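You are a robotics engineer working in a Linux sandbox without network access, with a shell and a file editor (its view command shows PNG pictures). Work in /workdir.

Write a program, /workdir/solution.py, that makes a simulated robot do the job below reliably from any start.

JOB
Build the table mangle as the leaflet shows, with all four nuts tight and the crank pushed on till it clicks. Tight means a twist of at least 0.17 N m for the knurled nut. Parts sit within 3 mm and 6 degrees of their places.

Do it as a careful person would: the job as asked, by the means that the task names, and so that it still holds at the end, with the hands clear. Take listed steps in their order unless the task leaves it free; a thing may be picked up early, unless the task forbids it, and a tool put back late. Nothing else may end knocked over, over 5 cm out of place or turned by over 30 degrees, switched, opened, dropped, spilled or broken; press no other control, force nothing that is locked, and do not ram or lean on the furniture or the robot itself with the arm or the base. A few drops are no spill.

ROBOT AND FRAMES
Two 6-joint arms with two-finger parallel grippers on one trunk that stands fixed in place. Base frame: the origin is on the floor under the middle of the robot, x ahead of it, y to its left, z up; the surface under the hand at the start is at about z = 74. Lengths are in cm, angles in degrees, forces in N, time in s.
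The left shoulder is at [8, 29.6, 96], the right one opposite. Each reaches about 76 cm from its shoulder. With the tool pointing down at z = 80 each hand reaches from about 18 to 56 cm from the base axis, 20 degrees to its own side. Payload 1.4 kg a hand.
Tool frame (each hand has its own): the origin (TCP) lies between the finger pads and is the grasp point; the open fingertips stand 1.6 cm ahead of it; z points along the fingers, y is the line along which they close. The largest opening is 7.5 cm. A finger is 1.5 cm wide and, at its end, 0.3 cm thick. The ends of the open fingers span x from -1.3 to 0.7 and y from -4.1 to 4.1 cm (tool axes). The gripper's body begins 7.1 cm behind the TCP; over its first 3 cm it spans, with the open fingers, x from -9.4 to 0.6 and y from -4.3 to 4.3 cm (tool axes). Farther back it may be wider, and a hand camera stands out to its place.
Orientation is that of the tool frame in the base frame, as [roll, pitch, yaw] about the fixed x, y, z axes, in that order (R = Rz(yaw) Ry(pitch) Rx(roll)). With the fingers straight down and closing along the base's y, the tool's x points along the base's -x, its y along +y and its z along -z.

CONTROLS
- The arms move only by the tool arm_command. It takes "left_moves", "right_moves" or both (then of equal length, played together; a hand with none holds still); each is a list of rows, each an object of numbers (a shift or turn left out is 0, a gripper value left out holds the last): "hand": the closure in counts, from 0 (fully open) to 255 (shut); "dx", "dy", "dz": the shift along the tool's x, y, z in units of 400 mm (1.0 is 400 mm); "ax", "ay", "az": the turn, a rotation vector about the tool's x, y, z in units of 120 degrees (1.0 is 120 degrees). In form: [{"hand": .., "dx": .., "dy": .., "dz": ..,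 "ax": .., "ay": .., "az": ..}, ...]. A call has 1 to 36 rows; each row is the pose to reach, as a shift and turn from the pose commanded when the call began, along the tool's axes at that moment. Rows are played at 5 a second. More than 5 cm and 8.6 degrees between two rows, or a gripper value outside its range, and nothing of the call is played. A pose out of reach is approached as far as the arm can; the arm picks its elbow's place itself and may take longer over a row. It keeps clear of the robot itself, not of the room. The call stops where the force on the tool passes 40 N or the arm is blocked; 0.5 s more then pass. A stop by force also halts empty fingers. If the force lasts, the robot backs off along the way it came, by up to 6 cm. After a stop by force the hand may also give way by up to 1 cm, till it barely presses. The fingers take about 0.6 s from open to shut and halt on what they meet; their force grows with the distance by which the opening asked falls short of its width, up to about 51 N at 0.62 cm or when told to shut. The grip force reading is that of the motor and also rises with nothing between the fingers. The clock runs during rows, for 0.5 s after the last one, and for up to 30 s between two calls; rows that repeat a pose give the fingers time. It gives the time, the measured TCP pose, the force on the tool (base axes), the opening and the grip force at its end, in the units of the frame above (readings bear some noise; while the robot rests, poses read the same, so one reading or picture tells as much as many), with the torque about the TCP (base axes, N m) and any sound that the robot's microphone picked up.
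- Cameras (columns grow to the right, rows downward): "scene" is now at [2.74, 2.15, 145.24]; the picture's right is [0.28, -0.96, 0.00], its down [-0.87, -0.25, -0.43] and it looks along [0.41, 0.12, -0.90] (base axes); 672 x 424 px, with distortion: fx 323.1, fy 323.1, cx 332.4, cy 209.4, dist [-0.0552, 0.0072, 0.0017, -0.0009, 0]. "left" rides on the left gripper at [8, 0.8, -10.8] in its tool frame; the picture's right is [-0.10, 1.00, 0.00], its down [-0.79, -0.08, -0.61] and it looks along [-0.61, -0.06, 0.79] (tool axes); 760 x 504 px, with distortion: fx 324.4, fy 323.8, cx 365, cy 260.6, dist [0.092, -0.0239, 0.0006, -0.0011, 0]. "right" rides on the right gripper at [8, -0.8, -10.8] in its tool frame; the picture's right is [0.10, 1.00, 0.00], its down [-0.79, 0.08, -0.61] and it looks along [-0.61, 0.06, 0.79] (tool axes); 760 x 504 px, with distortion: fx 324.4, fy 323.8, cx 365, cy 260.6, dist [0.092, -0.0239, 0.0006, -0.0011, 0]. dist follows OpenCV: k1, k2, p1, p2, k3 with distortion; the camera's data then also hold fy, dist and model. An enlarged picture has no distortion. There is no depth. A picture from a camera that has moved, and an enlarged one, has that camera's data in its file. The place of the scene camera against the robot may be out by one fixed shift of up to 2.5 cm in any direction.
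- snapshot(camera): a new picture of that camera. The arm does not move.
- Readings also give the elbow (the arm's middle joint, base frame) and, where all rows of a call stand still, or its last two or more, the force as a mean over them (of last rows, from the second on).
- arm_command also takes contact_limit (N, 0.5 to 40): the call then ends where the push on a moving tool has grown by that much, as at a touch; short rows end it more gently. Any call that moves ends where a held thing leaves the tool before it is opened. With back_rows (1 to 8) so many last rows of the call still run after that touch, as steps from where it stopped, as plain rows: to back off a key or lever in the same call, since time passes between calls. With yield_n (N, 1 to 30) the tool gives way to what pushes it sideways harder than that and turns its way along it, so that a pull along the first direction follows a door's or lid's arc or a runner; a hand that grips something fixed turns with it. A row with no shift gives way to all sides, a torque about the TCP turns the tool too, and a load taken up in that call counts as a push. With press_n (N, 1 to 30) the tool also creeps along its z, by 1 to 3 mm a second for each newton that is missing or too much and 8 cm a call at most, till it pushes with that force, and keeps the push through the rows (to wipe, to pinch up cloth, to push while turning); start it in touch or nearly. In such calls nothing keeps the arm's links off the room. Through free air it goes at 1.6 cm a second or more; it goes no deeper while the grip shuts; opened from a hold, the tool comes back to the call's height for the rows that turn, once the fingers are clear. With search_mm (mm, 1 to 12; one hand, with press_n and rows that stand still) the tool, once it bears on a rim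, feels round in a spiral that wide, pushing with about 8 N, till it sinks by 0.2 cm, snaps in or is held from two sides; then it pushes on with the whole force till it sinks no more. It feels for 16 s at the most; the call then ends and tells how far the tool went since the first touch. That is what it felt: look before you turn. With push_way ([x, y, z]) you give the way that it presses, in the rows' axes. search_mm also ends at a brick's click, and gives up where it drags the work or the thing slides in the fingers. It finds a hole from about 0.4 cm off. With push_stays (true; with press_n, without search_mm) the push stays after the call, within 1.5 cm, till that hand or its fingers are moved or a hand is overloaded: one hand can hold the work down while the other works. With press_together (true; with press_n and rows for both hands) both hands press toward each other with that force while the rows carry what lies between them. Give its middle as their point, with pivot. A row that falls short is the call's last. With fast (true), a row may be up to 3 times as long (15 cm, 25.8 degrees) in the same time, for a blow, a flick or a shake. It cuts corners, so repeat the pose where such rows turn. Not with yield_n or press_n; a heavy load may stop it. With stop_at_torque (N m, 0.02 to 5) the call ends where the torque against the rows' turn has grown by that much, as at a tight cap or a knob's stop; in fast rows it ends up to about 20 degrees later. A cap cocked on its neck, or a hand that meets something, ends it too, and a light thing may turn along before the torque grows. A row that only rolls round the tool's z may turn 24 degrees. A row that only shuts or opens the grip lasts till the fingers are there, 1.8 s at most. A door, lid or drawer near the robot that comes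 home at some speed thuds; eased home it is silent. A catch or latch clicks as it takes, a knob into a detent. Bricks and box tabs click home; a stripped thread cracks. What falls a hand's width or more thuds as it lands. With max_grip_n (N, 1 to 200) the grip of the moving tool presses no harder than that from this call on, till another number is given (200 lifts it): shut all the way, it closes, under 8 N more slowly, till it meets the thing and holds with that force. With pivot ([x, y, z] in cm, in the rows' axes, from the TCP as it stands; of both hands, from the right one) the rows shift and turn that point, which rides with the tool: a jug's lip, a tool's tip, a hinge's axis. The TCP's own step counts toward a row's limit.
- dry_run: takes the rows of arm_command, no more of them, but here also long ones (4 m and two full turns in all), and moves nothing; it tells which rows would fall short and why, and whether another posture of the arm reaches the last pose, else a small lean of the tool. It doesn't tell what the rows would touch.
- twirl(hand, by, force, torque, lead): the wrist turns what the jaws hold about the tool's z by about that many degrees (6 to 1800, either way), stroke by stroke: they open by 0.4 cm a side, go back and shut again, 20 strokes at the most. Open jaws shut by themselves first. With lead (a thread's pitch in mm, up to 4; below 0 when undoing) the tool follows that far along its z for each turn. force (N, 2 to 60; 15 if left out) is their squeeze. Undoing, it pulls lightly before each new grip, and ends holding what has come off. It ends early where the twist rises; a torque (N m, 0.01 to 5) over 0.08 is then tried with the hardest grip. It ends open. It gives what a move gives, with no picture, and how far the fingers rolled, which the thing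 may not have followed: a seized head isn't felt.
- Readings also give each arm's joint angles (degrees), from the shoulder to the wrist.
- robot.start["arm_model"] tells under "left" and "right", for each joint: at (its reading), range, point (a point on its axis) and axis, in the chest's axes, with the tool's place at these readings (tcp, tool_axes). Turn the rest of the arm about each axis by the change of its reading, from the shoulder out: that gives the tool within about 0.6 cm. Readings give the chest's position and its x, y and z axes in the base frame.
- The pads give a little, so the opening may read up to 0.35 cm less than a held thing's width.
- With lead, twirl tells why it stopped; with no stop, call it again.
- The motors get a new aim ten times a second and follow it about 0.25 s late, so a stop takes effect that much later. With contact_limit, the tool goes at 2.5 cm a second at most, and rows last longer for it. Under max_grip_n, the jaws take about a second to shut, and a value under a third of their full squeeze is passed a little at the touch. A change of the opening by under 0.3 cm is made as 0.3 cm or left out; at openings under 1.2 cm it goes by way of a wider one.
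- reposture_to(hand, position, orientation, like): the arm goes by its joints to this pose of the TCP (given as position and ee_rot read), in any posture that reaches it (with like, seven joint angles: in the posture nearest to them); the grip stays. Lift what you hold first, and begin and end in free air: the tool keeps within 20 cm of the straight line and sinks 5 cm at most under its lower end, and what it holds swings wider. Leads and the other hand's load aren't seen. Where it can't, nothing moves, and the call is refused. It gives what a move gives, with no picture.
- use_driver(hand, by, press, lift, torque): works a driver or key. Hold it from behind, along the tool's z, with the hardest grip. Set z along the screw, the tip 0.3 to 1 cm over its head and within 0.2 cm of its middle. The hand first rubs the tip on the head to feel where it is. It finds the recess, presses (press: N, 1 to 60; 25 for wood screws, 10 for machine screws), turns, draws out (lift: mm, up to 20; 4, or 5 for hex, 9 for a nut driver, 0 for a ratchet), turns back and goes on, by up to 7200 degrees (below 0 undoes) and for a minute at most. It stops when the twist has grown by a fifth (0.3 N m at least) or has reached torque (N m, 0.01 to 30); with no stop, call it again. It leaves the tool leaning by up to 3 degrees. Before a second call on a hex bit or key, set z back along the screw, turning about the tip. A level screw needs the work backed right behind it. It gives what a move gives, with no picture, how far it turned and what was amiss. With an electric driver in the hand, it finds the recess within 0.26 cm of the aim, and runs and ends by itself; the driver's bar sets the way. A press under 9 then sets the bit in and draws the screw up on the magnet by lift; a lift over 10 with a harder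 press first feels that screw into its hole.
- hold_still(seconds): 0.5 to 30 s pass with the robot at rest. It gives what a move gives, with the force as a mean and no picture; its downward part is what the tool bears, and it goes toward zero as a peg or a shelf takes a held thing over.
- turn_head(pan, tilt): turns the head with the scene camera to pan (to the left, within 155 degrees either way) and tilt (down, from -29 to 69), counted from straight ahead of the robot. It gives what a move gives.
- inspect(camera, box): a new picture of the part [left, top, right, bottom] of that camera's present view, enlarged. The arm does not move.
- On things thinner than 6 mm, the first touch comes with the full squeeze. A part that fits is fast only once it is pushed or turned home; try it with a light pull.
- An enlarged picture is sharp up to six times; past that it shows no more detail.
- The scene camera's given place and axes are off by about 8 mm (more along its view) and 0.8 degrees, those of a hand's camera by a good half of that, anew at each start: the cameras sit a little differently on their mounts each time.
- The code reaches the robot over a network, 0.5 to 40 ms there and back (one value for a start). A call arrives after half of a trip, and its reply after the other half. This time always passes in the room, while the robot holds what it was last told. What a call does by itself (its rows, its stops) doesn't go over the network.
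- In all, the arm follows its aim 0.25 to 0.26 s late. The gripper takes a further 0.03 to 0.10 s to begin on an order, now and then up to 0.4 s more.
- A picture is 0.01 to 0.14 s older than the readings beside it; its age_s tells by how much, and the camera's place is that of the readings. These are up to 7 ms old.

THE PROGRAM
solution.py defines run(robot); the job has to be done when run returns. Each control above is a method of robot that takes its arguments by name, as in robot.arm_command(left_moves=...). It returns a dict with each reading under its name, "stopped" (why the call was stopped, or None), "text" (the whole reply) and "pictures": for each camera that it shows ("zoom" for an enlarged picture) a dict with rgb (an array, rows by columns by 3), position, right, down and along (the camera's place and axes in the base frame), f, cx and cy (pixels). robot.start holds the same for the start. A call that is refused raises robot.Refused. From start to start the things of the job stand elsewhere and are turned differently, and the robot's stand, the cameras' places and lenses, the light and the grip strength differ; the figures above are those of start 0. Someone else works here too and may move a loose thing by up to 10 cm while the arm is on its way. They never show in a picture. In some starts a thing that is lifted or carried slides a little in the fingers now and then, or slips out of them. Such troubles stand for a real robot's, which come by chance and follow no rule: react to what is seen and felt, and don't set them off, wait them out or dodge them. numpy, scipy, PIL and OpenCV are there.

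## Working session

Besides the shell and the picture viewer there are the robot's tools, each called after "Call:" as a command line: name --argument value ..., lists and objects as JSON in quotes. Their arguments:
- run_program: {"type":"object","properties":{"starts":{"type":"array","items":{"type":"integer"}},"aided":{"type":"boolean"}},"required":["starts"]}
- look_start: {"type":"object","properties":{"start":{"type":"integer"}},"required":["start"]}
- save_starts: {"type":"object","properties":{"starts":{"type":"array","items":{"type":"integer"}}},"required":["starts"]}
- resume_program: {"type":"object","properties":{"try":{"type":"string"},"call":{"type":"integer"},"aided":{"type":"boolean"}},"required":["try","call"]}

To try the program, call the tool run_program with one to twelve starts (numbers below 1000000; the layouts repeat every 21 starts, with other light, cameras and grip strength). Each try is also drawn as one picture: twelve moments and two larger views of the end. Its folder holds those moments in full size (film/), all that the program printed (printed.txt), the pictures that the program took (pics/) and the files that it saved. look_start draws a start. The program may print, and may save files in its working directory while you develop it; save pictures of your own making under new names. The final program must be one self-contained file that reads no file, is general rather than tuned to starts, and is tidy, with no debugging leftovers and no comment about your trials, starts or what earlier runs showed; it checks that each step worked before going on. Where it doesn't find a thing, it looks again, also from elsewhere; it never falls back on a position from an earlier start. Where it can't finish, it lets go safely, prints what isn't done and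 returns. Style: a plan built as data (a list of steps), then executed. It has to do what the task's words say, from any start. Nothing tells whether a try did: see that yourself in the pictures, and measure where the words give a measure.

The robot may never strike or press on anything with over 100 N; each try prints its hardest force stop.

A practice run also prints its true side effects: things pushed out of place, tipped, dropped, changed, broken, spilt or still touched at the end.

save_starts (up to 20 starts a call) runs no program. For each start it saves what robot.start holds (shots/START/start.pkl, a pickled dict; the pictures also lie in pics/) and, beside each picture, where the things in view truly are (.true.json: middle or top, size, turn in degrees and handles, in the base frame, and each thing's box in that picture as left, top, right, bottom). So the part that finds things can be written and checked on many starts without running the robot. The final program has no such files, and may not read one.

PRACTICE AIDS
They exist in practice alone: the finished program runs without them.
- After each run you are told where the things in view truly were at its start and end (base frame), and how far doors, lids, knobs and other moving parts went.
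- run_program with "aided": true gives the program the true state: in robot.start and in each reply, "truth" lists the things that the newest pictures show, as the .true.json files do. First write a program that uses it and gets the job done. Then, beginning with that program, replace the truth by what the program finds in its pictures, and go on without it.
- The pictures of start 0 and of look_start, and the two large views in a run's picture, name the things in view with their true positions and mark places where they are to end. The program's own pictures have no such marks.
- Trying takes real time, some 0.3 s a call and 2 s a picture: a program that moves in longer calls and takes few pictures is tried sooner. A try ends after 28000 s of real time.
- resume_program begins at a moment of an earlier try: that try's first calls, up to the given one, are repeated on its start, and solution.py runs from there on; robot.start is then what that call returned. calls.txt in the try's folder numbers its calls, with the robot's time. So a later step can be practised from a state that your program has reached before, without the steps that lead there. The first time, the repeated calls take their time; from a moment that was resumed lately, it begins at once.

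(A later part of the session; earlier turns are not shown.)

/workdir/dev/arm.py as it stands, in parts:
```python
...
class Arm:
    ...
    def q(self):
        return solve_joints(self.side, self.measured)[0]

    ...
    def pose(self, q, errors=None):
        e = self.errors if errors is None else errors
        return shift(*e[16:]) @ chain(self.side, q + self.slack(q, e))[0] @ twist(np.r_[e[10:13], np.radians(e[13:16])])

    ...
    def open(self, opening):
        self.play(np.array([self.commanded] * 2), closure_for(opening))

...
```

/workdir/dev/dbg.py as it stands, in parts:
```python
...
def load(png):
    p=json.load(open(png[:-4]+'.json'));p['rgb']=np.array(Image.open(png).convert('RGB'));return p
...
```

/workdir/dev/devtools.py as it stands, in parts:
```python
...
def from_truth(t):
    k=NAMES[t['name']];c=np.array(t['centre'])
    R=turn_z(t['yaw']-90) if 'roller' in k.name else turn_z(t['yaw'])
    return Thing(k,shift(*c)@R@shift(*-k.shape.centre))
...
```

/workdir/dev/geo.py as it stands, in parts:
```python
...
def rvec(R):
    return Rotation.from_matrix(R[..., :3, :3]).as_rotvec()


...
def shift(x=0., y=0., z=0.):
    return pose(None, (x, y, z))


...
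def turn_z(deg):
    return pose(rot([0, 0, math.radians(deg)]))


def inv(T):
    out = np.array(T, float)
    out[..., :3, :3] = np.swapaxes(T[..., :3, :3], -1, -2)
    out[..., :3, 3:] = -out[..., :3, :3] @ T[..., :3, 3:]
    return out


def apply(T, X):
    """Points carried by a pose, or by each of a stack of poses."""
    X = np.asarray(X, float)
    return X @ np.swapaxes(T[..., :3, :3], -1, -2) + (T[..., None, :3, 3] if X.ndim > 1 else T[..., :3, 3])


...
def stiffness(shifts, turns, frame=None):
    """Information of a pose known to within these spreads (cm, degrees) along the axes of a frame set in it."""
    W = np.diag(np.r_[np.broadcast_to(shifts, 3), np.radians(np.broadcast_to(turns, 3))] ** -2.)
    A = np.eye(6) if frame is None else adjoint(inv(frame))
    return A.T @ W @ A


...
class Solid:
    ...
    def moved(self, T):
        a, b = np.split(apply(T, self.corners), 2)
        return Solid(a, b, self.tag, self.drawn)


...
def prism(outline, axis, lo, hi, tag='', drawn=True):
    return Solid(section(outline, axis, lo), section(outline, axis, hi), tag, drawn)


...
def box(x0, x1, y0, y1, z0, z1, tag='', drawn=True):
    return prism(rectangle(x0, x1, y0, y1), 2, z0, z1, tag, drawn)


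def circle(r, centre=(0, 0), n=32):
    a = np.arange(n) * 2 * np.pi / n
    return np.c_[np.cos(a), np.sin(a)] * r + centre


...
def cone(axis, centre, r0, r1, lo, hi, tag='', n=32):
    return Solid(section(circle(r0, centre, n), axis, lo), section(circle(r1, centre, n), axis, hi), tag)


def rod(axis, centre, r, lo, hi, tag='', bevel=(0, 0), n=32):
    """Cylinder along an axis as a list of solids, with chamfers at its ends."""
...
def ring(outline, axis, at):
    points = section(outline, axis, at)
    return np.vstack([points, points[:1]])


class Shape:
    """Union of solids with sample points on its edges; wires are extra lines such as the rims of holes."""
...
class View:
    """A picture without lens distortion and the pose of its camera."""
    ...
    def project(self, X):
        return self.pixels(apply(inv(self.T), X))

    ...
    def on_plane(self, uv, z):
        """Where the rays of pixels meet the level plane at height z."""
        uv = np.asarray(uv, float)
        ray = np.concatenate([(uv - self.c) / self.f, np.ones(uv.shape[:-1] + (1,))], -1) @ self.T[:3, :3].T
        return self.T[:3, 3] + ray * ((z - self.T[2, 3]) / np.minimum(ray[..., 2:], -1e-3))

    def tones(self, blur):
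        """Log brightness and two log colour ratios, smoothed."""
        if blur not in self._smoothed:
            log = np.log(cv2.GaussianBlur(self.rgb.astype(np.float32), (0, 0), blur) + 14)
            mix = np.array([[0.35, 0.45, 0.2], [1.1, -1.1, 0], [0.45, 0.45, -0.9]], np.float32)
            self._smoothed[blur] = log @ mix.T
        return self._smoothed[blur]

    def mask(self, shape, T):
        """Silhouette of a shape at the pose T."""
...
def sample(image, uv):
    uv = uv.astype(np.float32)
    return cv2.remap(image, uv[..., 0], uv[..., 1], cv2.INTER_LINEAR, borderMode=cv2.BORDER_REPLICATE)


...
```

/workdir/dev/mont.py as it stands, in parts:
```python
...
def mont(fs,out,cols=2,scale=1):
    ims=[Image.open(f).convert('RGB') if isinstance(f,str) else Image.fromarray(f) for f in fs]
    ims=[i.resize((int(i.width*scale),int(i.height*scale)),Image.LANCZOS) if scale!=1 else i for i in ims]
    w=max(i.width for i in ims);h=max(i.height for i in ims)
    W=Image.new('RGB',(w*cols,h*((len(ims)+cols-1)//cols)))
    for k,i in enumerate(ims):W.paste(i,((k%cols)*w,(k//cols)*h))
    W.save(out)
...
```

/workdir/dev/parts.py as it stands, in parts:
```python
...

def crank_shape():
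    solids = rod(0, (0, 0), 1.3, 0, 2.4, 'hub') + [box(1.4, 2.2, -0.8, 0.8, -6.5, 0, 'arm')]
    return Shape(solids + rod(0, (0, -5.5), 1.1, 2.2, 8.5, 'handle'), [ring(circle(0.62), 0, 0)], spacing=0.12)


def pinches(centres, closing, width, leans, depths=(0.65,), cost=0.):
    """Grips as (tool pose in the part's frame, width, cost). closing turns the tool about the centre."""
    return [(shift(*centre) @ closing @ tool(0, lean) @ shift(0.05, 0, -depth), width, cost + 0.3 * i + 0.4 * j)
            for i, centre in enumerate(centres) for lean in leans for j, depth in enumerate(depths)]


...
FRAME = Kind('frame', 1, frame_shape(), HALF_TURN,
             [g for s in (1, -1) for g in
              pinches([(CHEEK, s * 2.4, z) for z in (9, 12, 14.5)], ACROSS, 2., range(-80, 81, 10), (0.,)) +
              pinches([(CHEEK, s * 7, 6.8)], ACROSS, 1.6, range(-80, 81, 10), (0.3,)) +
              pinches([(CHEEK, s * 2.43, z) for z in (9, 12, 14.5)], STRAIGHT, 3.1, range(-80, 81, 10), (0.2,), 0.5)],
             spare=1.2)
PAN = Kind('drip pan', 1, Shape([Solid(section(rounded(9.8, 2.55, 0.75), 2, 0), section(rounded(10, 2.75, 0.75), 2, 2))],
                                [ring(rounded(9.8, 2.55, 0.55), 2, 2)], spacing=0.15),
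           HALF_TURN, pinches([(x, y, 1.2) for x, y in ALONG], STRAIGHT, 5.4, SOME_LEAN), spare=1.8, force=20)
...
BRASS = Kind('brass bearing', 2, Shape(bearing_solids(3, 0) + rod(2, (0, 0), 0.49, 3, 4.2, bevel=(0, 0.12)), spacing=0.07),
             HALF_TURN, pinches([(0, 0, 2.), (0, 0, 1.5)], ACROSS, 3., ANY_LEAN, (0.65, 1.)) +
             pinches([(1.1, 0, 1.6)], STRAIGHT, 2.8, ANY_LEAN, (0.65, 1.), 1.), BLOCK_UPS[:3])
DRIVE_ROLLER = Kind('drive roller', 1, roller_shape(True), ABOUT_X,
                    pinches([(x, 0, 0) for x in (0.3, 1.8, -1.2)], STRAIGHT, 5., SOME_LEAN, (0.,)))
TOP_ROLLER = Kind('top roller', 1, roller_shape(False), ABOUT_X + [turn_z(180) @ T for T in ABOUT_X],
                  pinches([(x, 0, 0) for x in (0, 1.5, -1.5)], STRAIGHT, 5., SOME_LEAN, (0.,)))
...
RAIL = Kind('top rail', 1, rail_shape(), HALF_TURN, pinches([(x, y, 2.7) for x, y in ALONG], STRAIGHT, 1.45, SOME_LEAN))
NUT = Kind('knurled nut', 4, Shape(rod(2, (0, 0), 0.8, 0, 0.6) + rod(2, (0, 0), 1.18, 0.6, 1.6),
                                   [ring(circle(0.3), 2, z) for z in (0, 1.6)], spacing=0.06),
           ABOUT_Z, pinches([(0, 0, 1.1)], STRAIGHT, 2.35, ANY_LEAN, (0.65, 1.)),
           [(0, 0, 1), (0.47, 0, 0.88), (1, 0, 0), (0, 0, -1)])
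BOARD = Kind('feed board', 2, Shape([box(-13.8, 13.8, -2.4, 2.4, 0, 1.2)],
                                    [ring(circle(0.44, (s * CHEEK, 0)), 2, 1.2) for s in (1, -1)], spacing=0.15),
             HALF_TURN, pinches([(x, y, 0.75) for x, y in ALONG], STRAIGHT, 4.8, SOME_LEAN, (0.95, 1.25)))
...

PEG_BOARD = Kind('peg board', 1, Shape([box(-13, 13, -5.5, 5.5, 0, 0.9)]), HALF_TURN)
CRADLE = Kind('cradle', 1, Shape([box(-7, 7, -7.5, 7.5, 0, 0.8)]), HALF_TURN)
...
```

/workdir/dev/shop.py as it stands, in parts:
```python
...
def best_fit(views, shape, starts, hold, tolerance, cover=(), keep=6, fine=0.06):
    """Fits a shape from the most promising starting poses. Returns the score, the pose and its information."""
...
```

View /workdir/pics/m.png

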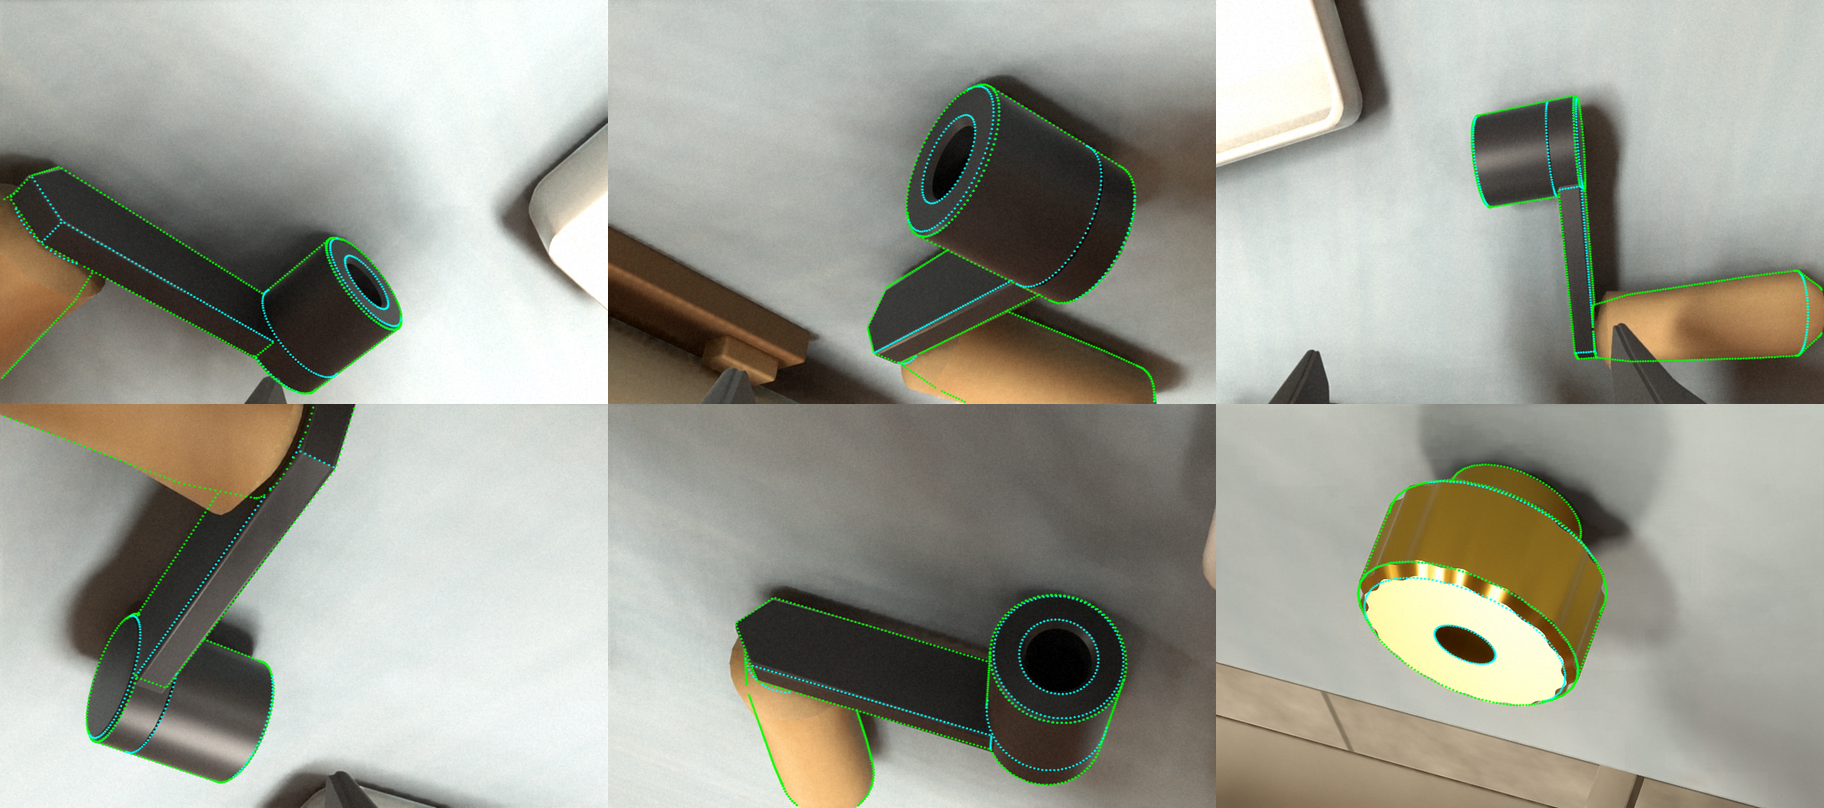

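```bash
cd /workdir/dev; python3 - <<'EOF'
import re
s=open('parts.py').read()
a=s.index('def crank_shape');b=s.index('def pinches')
s=s[:a]+'''def crank_shape():
    arm = [(0.79, -1), (0.79, -6.08), (0, -6.63), (-0.79, -6.08), (-0.79, -1)]
    handle = [(2.9, 0.75), (3.4, 1.12), (5., 1.05), (7.7, 1.27), (8.85, 1.27), (9.45, 0.75)]
    solids = rod(0, (0, 0), 1.28, 0, 2.92, bevel=(0.06, 0.06)) + [prism(arm, 0, 2.25, 2.89)]
    solids += [cone(0, (0, -5.7), r0, r1, x0, x1, 'handle') for (x0, r0), (x1, r1) in zip(handle, handle[1:])]
    return Shape(solids, [ring(circle(0.74), 0, 0), ring(circle(1.28), 0, 2.12)], spacing=0.1)


'''+s[b:]
s=s.replace('''Shape(rod(2, (0, 0), 0.8, 0, 0.6) + rod(2, (0, 0), 1.18, 0.6, 1.6),
                                   [ring(circle(0.3), 2, z) for z in (0, 1.6)], spacing=0.06)''','''Shape(rod(2, (0, 0), 0.71, 0, 0.55) + rod(2, (0, 0), 1.17, 0.55, 1.6, bevel=(0.05, 0.1)),
                                   [ring(circle(0.33), 2, z) for z in (0, 1.6)], spacing=0.06)''')
s=s.replace('box(-13, 13, -5.5, 5.5, 0, 0.9)','box(-12.7, 12.7, -4.9, 4.9, 0, 0.9)')
open('parts.py','w').write(s)
EOF
cat > s1.py <<'EOF'
from dbg import *
from devtools import *
def stitch(wide,pictures,f=880.):
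    views=[View(p) for p in pictures];whole=View(wide)
    lo=np.min([-v.c*f/v.f for v in views],0);hi=np.max([(v.size-1-v.c)*f/v.f for v in views],0)
    size=tuple(int(a) for a in hi-lo)
    total,weight=np.zeros(size[::-1]+(3,),np.float32),np.zeros(size[::-1],np.float32)
    for v in views:
        M=np.c_[np.eye(2)*f/v.f,-lo-v.c*f/v.f]
        uv=np.stack(np.meshgrid(*[np.arange(10,n-10,6.) for n in v.size]),-1)
        a,b=sample(cv2.blur(v.rgb,(7,7)),uv)+1.,sample(cv2.blur(whole.rgb,(3,3)),(uv-v.c)*whole.f/v.f+whole.c)+1.
        ok=(np.maximum(a,b).max(-1)<245)&(a.min(-1)>40)
        gain=np.median((b/a)[ok],0) if ok.sum()>50 else 1.
        w=np.minimum(*[np.minimum(a,n-1-a) for a,n in zip(np.ogrid[:v.size[1],:v.size[0]],v.size[::-1])]).astype(np.float32).clip(0,20)**2
        w=cv2.warpAffine(w,M,size);total+=cv2.warpAffine(v.rgb,M,size,flags=cv2.INTER_CUBIC,borderMode=cv2.BORDER_REPLICATE)*w[...,None]*np.float32(gain);weight+=w
    out=View(dict(pictures[0],rgb=(total/np.maximum(weight,1e-3)[...,None]).round().clip(0,255).astype(np.uint8),f=f,cx=-lo[0],cy=-lo[1]))
    out.valid=(weight>.5).astype(np.uint8)
    return out
def survey(d):
    return stitch(load(sorted(glob.glob(d+'/pics/*_scene.png'))[1]),[load(p) for p in sorted(glob.glob(d+'/pics/*_zoom.png'))[:9]])
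EOF
cat > s3.py <<'EOF'
from s1 import *
from collections import defaultdict
S=defaultdict(list);ims=[]
for s in range(21,31):
    v=survey('../runs/013_start%d'%s)
    Tr=pickle.load(open('../runs/013_start%d/truth.pkl'%s,'rb'))[0]
    th=[from_truth(t) for t in Tr];big=[t for t in th if t.kind in(FRAME,RAIL,BOARD,TOP_ROLLER,PAN)]
    W=Shape([x.moved(t.T) for t in big for x in t.shape.solids],spacing=.3)
    sc,T,_=best_fit([v],W,[shift(a,b) for a in(-1.5,0,1.5) for b in (-1.5,0,1.5)],stiffness(3,3,pose(None,v.T[:3,3])),.6,keep=3,fine=.12)
    C=inv(T)@v.T;d=C[:3,3]-v.T[:3,3];r=np.degrees(rvec(C@inv(v.T)));v.T=C
    t=v.tones(1.);g=np.stack(np.meshgrid(np.arange(30,60.),np.arange(-20,60.),[74.]),-1)[:,:,0]
    x=sample(t,v.project(g)).reshape(-1,3);x=x[x[:,2]<np.percentile(x[:,2],45)];tb=np.median(x,0)
    print(s,'%.2f'%sc,d,r,'at centre',apply(T,[45,20,74])-[45,20,74],'table',tb,np.std(x,0))
    for a in th:
        if a.kind in (NUT,BRASS) and [q for q in Tr if tuple(q['centre'])==tuple(np.round(a.centre,1)) and q['tilt']>5]: continue
        m=cv2.erode(v.mask(a.shape,a.T),np.ones((5,5)))>0
        if m.any(): S[a.kind.name].append(t[m][::max(1,m.sum()//300)]-tb)
    G=np.stack(np.meshgrid(np.arange(110,-60,-.4),np.arange(95,-10,-.4)),-1)[...,::-1];G=np.dstack([G,G[...,0]*0+74])
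    ims.append(sample(v.rgb,v.project(G)))
for k,x in S.items():
    m=np.array([np.median(a,0) for a in x]);x=np.vstack(x);print(k,'\n   pix',*np.percentile(x,[5,50,95],0).T,'\n   med',*np.percentile(m,[0,50,100],0).T)
mont(ims,'../pics/m.png',4)
EOF
rm ../pics/m.png; python3 s3.py
```

```text
21 0.61 [1.53 1.1  1.6 ] [ 0.42  1.06 -0.15] at centre [-0.21 -1.53 -0.96] table [ 5.38 -0.05 -0.01] [0.1  0.01 0.01]
22 0.61 [ 3.3  -1.19 -1.49] [ 0.31  0.57 -0.35] at centre [-2.73  1.04  1.76] table [ 5.51 -0.03 -0.01] [0.14 0.01 0.01]
23 0.58 [-0.28  2.92  1.26] [0.01 0.71 0.18] at centre [ 1.23 -3.07 -0.74] table [ 5.32 -0.01  0.04] [0.1  0.01 0.01]
24 0.58 [1.17 0.34 1.4 ] [-0.82  0.72 -0.91] at centre [-0.52  1.36 -0.65] table [ 5.15 -0.04  0.01] [0.13 0.01 0.01]
25 0.61 [-0.73 -0.38  0.05] [-0.29  0.63 -0.86] at centre [1.26 1.38 0.51] table [ 5.11 -0.06 -0.01] [0.21 0.02 0.01]
26 0.64 [1.55 1.7  1.78] [-0.34  0.19 -0.59] at centre [-1.49 -0.85 -1.55] table [ 5.36 -0.01  0.06] [0.12 0.01 0.01]
27 0.57 [1.4  1.93 0.16] [ 0.23  0.15 -0.14] at centre [-1.24 -2.12 -0.11] table [ 5.36 -0.13 -0.1 ] [0.1  0.01 0.01]
28 0.58 [ 2.69 -1.06  0.96] [ 0.06 -0.24  0.17] at centre [-2.94  0.87 -1.14] table [ 5.46 -0.    0.05] [0.13 0.01 0.01]
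29 0.58 [ 1.62 -1.8   0.58] [-0.14  0.58 -0.66] at centre [-1.12  2.43 -0.13] table [ 5.4  -0.05  0.  ] [0.15 0.02 0.01]
30 0.27 [-0.45 -1.84  0.  ] [ 0.43 -1.48 -1.28] at centre [-1.87  2.2  -1.2 ] table [ 5.56 -0.02  0.  ] [0.12 0.01 0.  ]
frame 
   pix [-1.33 -0.87 -0.59] [0.37 0.93 1.07] [0.19 0.5  0.59] 
   med [-0.95 -0.85 -0.79] [0.91 0.93 0.95] [0.48 0.5  0.52]
drip pan 
   pix [-0.97  0.09  0.26] [0.01 0.07 0.15] [-0.    0.08  0.15] 
   med [-0.12  0.13  0.21] [0.01 0.07 0.1 ] [0.   0.08 0.11]
drive roller 
   pix [-1.42 -1.   -0.34] [0.07 0.12 0.24] [0.04 0.08 0.18] 
   med [-1.08 -0.99 -0.92] [0.11 0.12 0.13] [0.07 0.08 0.09]
top roller 
   pix [-0.6   0.04  0.27] [0.01 0.12 0.21] [0.02 0.19 0.28] 
   med [-0.02  0.09  0.18] [0.02 0.11 0.15] [0.06 0.17 0.22]
wooden bearing 
   pix [-1.19 -0.77 -0.27] [0.03 0.45 0.54] [0.04 0.46 0.62] 
   med [-1.14 -0.77 -0.28] [0.04 0.45 0.51] [0.05 0.47 0.58]
brass bearing 
   pix [-1.18 -0.77 -0.26] [0.06 0.32 0.56] [0.09 0.88 1.46] 
   med [-1.03 -0.69 -0.36] [0.08 0.32 0.48] [0.11 0.87 1.06]
spring 
   pix [-1.15 -0.77 -0.11] [0.01 0.08 0.17] [0.   0.05 0.16] 
   med [-0.95 -0.75 -0.06] [0.   0.08 0.15] [0.01 0.04 0.34]
feed board 
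   pix [-0.41 -0.07  0.04] [0.11 0.27 0.32] [0.31 0.42 0.5 ] 
   med [-0.19 -0.06  0.02] [0.09 0.27 0.3 ] [0.32 0.42 0.46]
top rail 
   pix [-1.   -0.74 -0.44] [0.28 0.81 0.97] [0.15 0.42 0.52] 
   med [-0.93 -0.73 -0.66] [0.63 0.79 0.91] [0.31 0.41 0.47]
knurled nut 
   pix [-1.47 -0.82 -0.09] [0.01 0.46 0.56] [0.01 1.05 1.23] 
   med [-1.14 -0.84 -0.06] [-0.01  0.48  0.54] [0.   1.07 1.17]
```

View /workdir/pics/m.png

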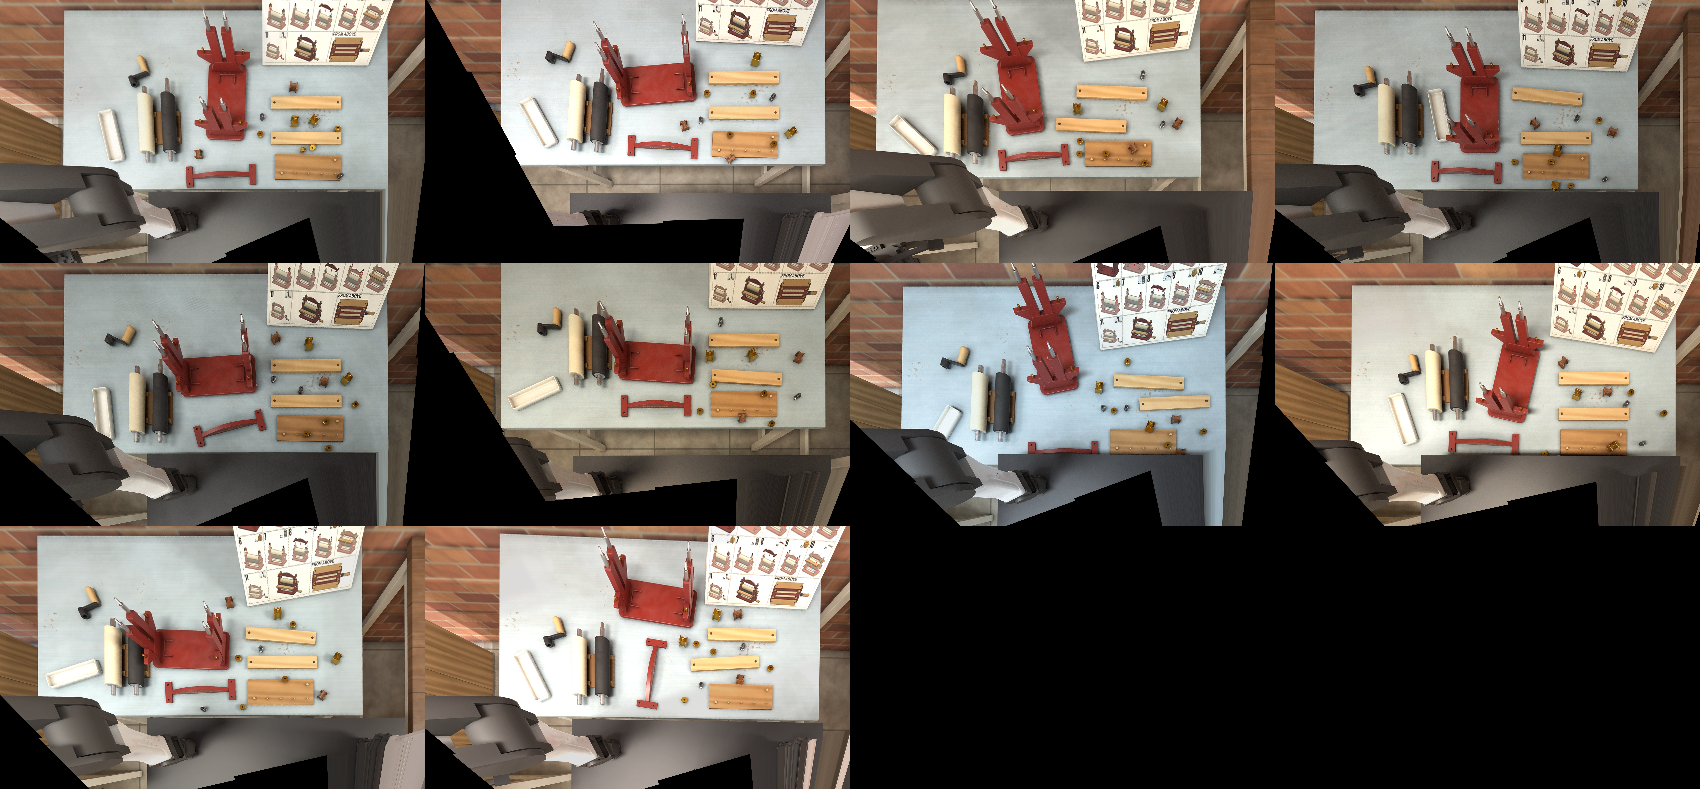

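```bash
cd /workdir/dev; cat > s4.py <<'EOF'
from s1 import *
from scipy.optimize import least_squares
def fixed(s):
    v=survey('../runs/013_start%d'%s)
    th=[from_truth(t) for t in pickle.load(open('../runs/013_start%d/truth.pkl'%s,'rb'))[0]];big=[t for t in th if t.kind in(FRAME,RAIL,BOARD,TOP_ROLLER,PAN)]
    W=Shape([x.moved(t.T) for t in big for x in t.shape.solids],spacing=.3)
    sc,T,_=best_fit([v],W,[shift(a,b) for a in(-1.5,0,1.5) for b in (-1.5,0,1.5)],stiffness(3,3,pose(None,v.T[:3,3])),.6,keep=3,fine=.12)
    v.T=inv(T)@v.T;return v,th
v,th=fixed(21)
def card(p): return apply(shift(p[0],p[1],74)@turn_z(p[2]),[[p[4],p[3],p[5]],[p[4],-p[3],p[5]],[0,p[3],p[6]],[0,-p[3],p[6]]])
r=least_squares(lambda p:np.r_[(v.project(card(p))-[(1332,197),(1869,316),(1224,505),(1651,637)]).ravel(),p[6]*3],[70,-15,0,20,10,25,0]);print(r.x,r.fun)
print('table',v.on_plane(np.array([(698,219),(372,555),(525,728),(1738,520),(1756,1240),(1500,1152)]),74))
top=[t for t in th if t.kind is TOP_ROLLER][0];dr=[t for t in th if t.kind is DRIVE_ROLLER][0]
C=pose(turn_z(3),(top.T[:3,3]+dr.T[:3,3])/2*(1,1,0)+(0,0,74))
print('cradle',apply(inv(C),v.on_plane(np.array([(866,538),(811,637),(725,612),(790,515)]),74.9)),apply(inv(C),v.on_plane(np.array([(853,539),(804,625),(729,596),(778,516)]),75.8)))
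P=v.on_plane(np.array([(1172,825),(1490,952),(1473,1078),(1133,935)]),74.9);print('peg',P,np.linalg.norm(P-np.roll(P,1,0),axis=1))
print(v.on_plane(np.array([(1175,918),(1239,946),(1306,974),(1375,1004),(1445,1035),(1457,964)]),75.8)-P.mean(0))
EOF
python3 s4.py
```

```text
[ 69.16 -16.01  -0.09  21.    15.    26.13  -0.  ] [ 0.51 -0.32 -0.09  0.41 -0.69  0.48  0.18 -0.59 -0.  ]
table [[ 90.68  84.2   74.  ]
 [ 29.24  84.95  74.  ]
 [ 19.35  57.51  74.  ]
 [ 87.57 -44.82  74.  ]
 [ 20.78 -44.99  74.  ]
 [ 19.36 -28.46  74.  ]]
cradle [[ 6.25 -7.68  0.9 ]
 [-6.38 -7.48  0.9 ]
 [-6.63  1.74  0.9 ]
 [ 6.35  1.1   0.9 ]] [[ 5.12 -6.86  1.8 ]
 [-5.82 -6.65  1.8 ]
 [-5.28  1.77  1.8 ]
 [ 5.24  1.73  1.8 ]]
peg [[ 33.12   0.03  74.9 ]
 [ 32.86 -25.84  74.9 ]
 [ 23.25 -25.73  74.9 ]
 [ 23.25   0.3   74.9 ]] [ 9.87 25.88  9.61 26.03]
[[ -2.56  10.5    0.9 ]
 [ -2.68   5.3    0.9 ]
 [ -2.71   0.07   0.9 ]
 [ -2.82  -5.16   0.9 ]
 [ -2.97 -10.29   0.9 ]
 [  2.5  -10.44   0.9 ]]
```

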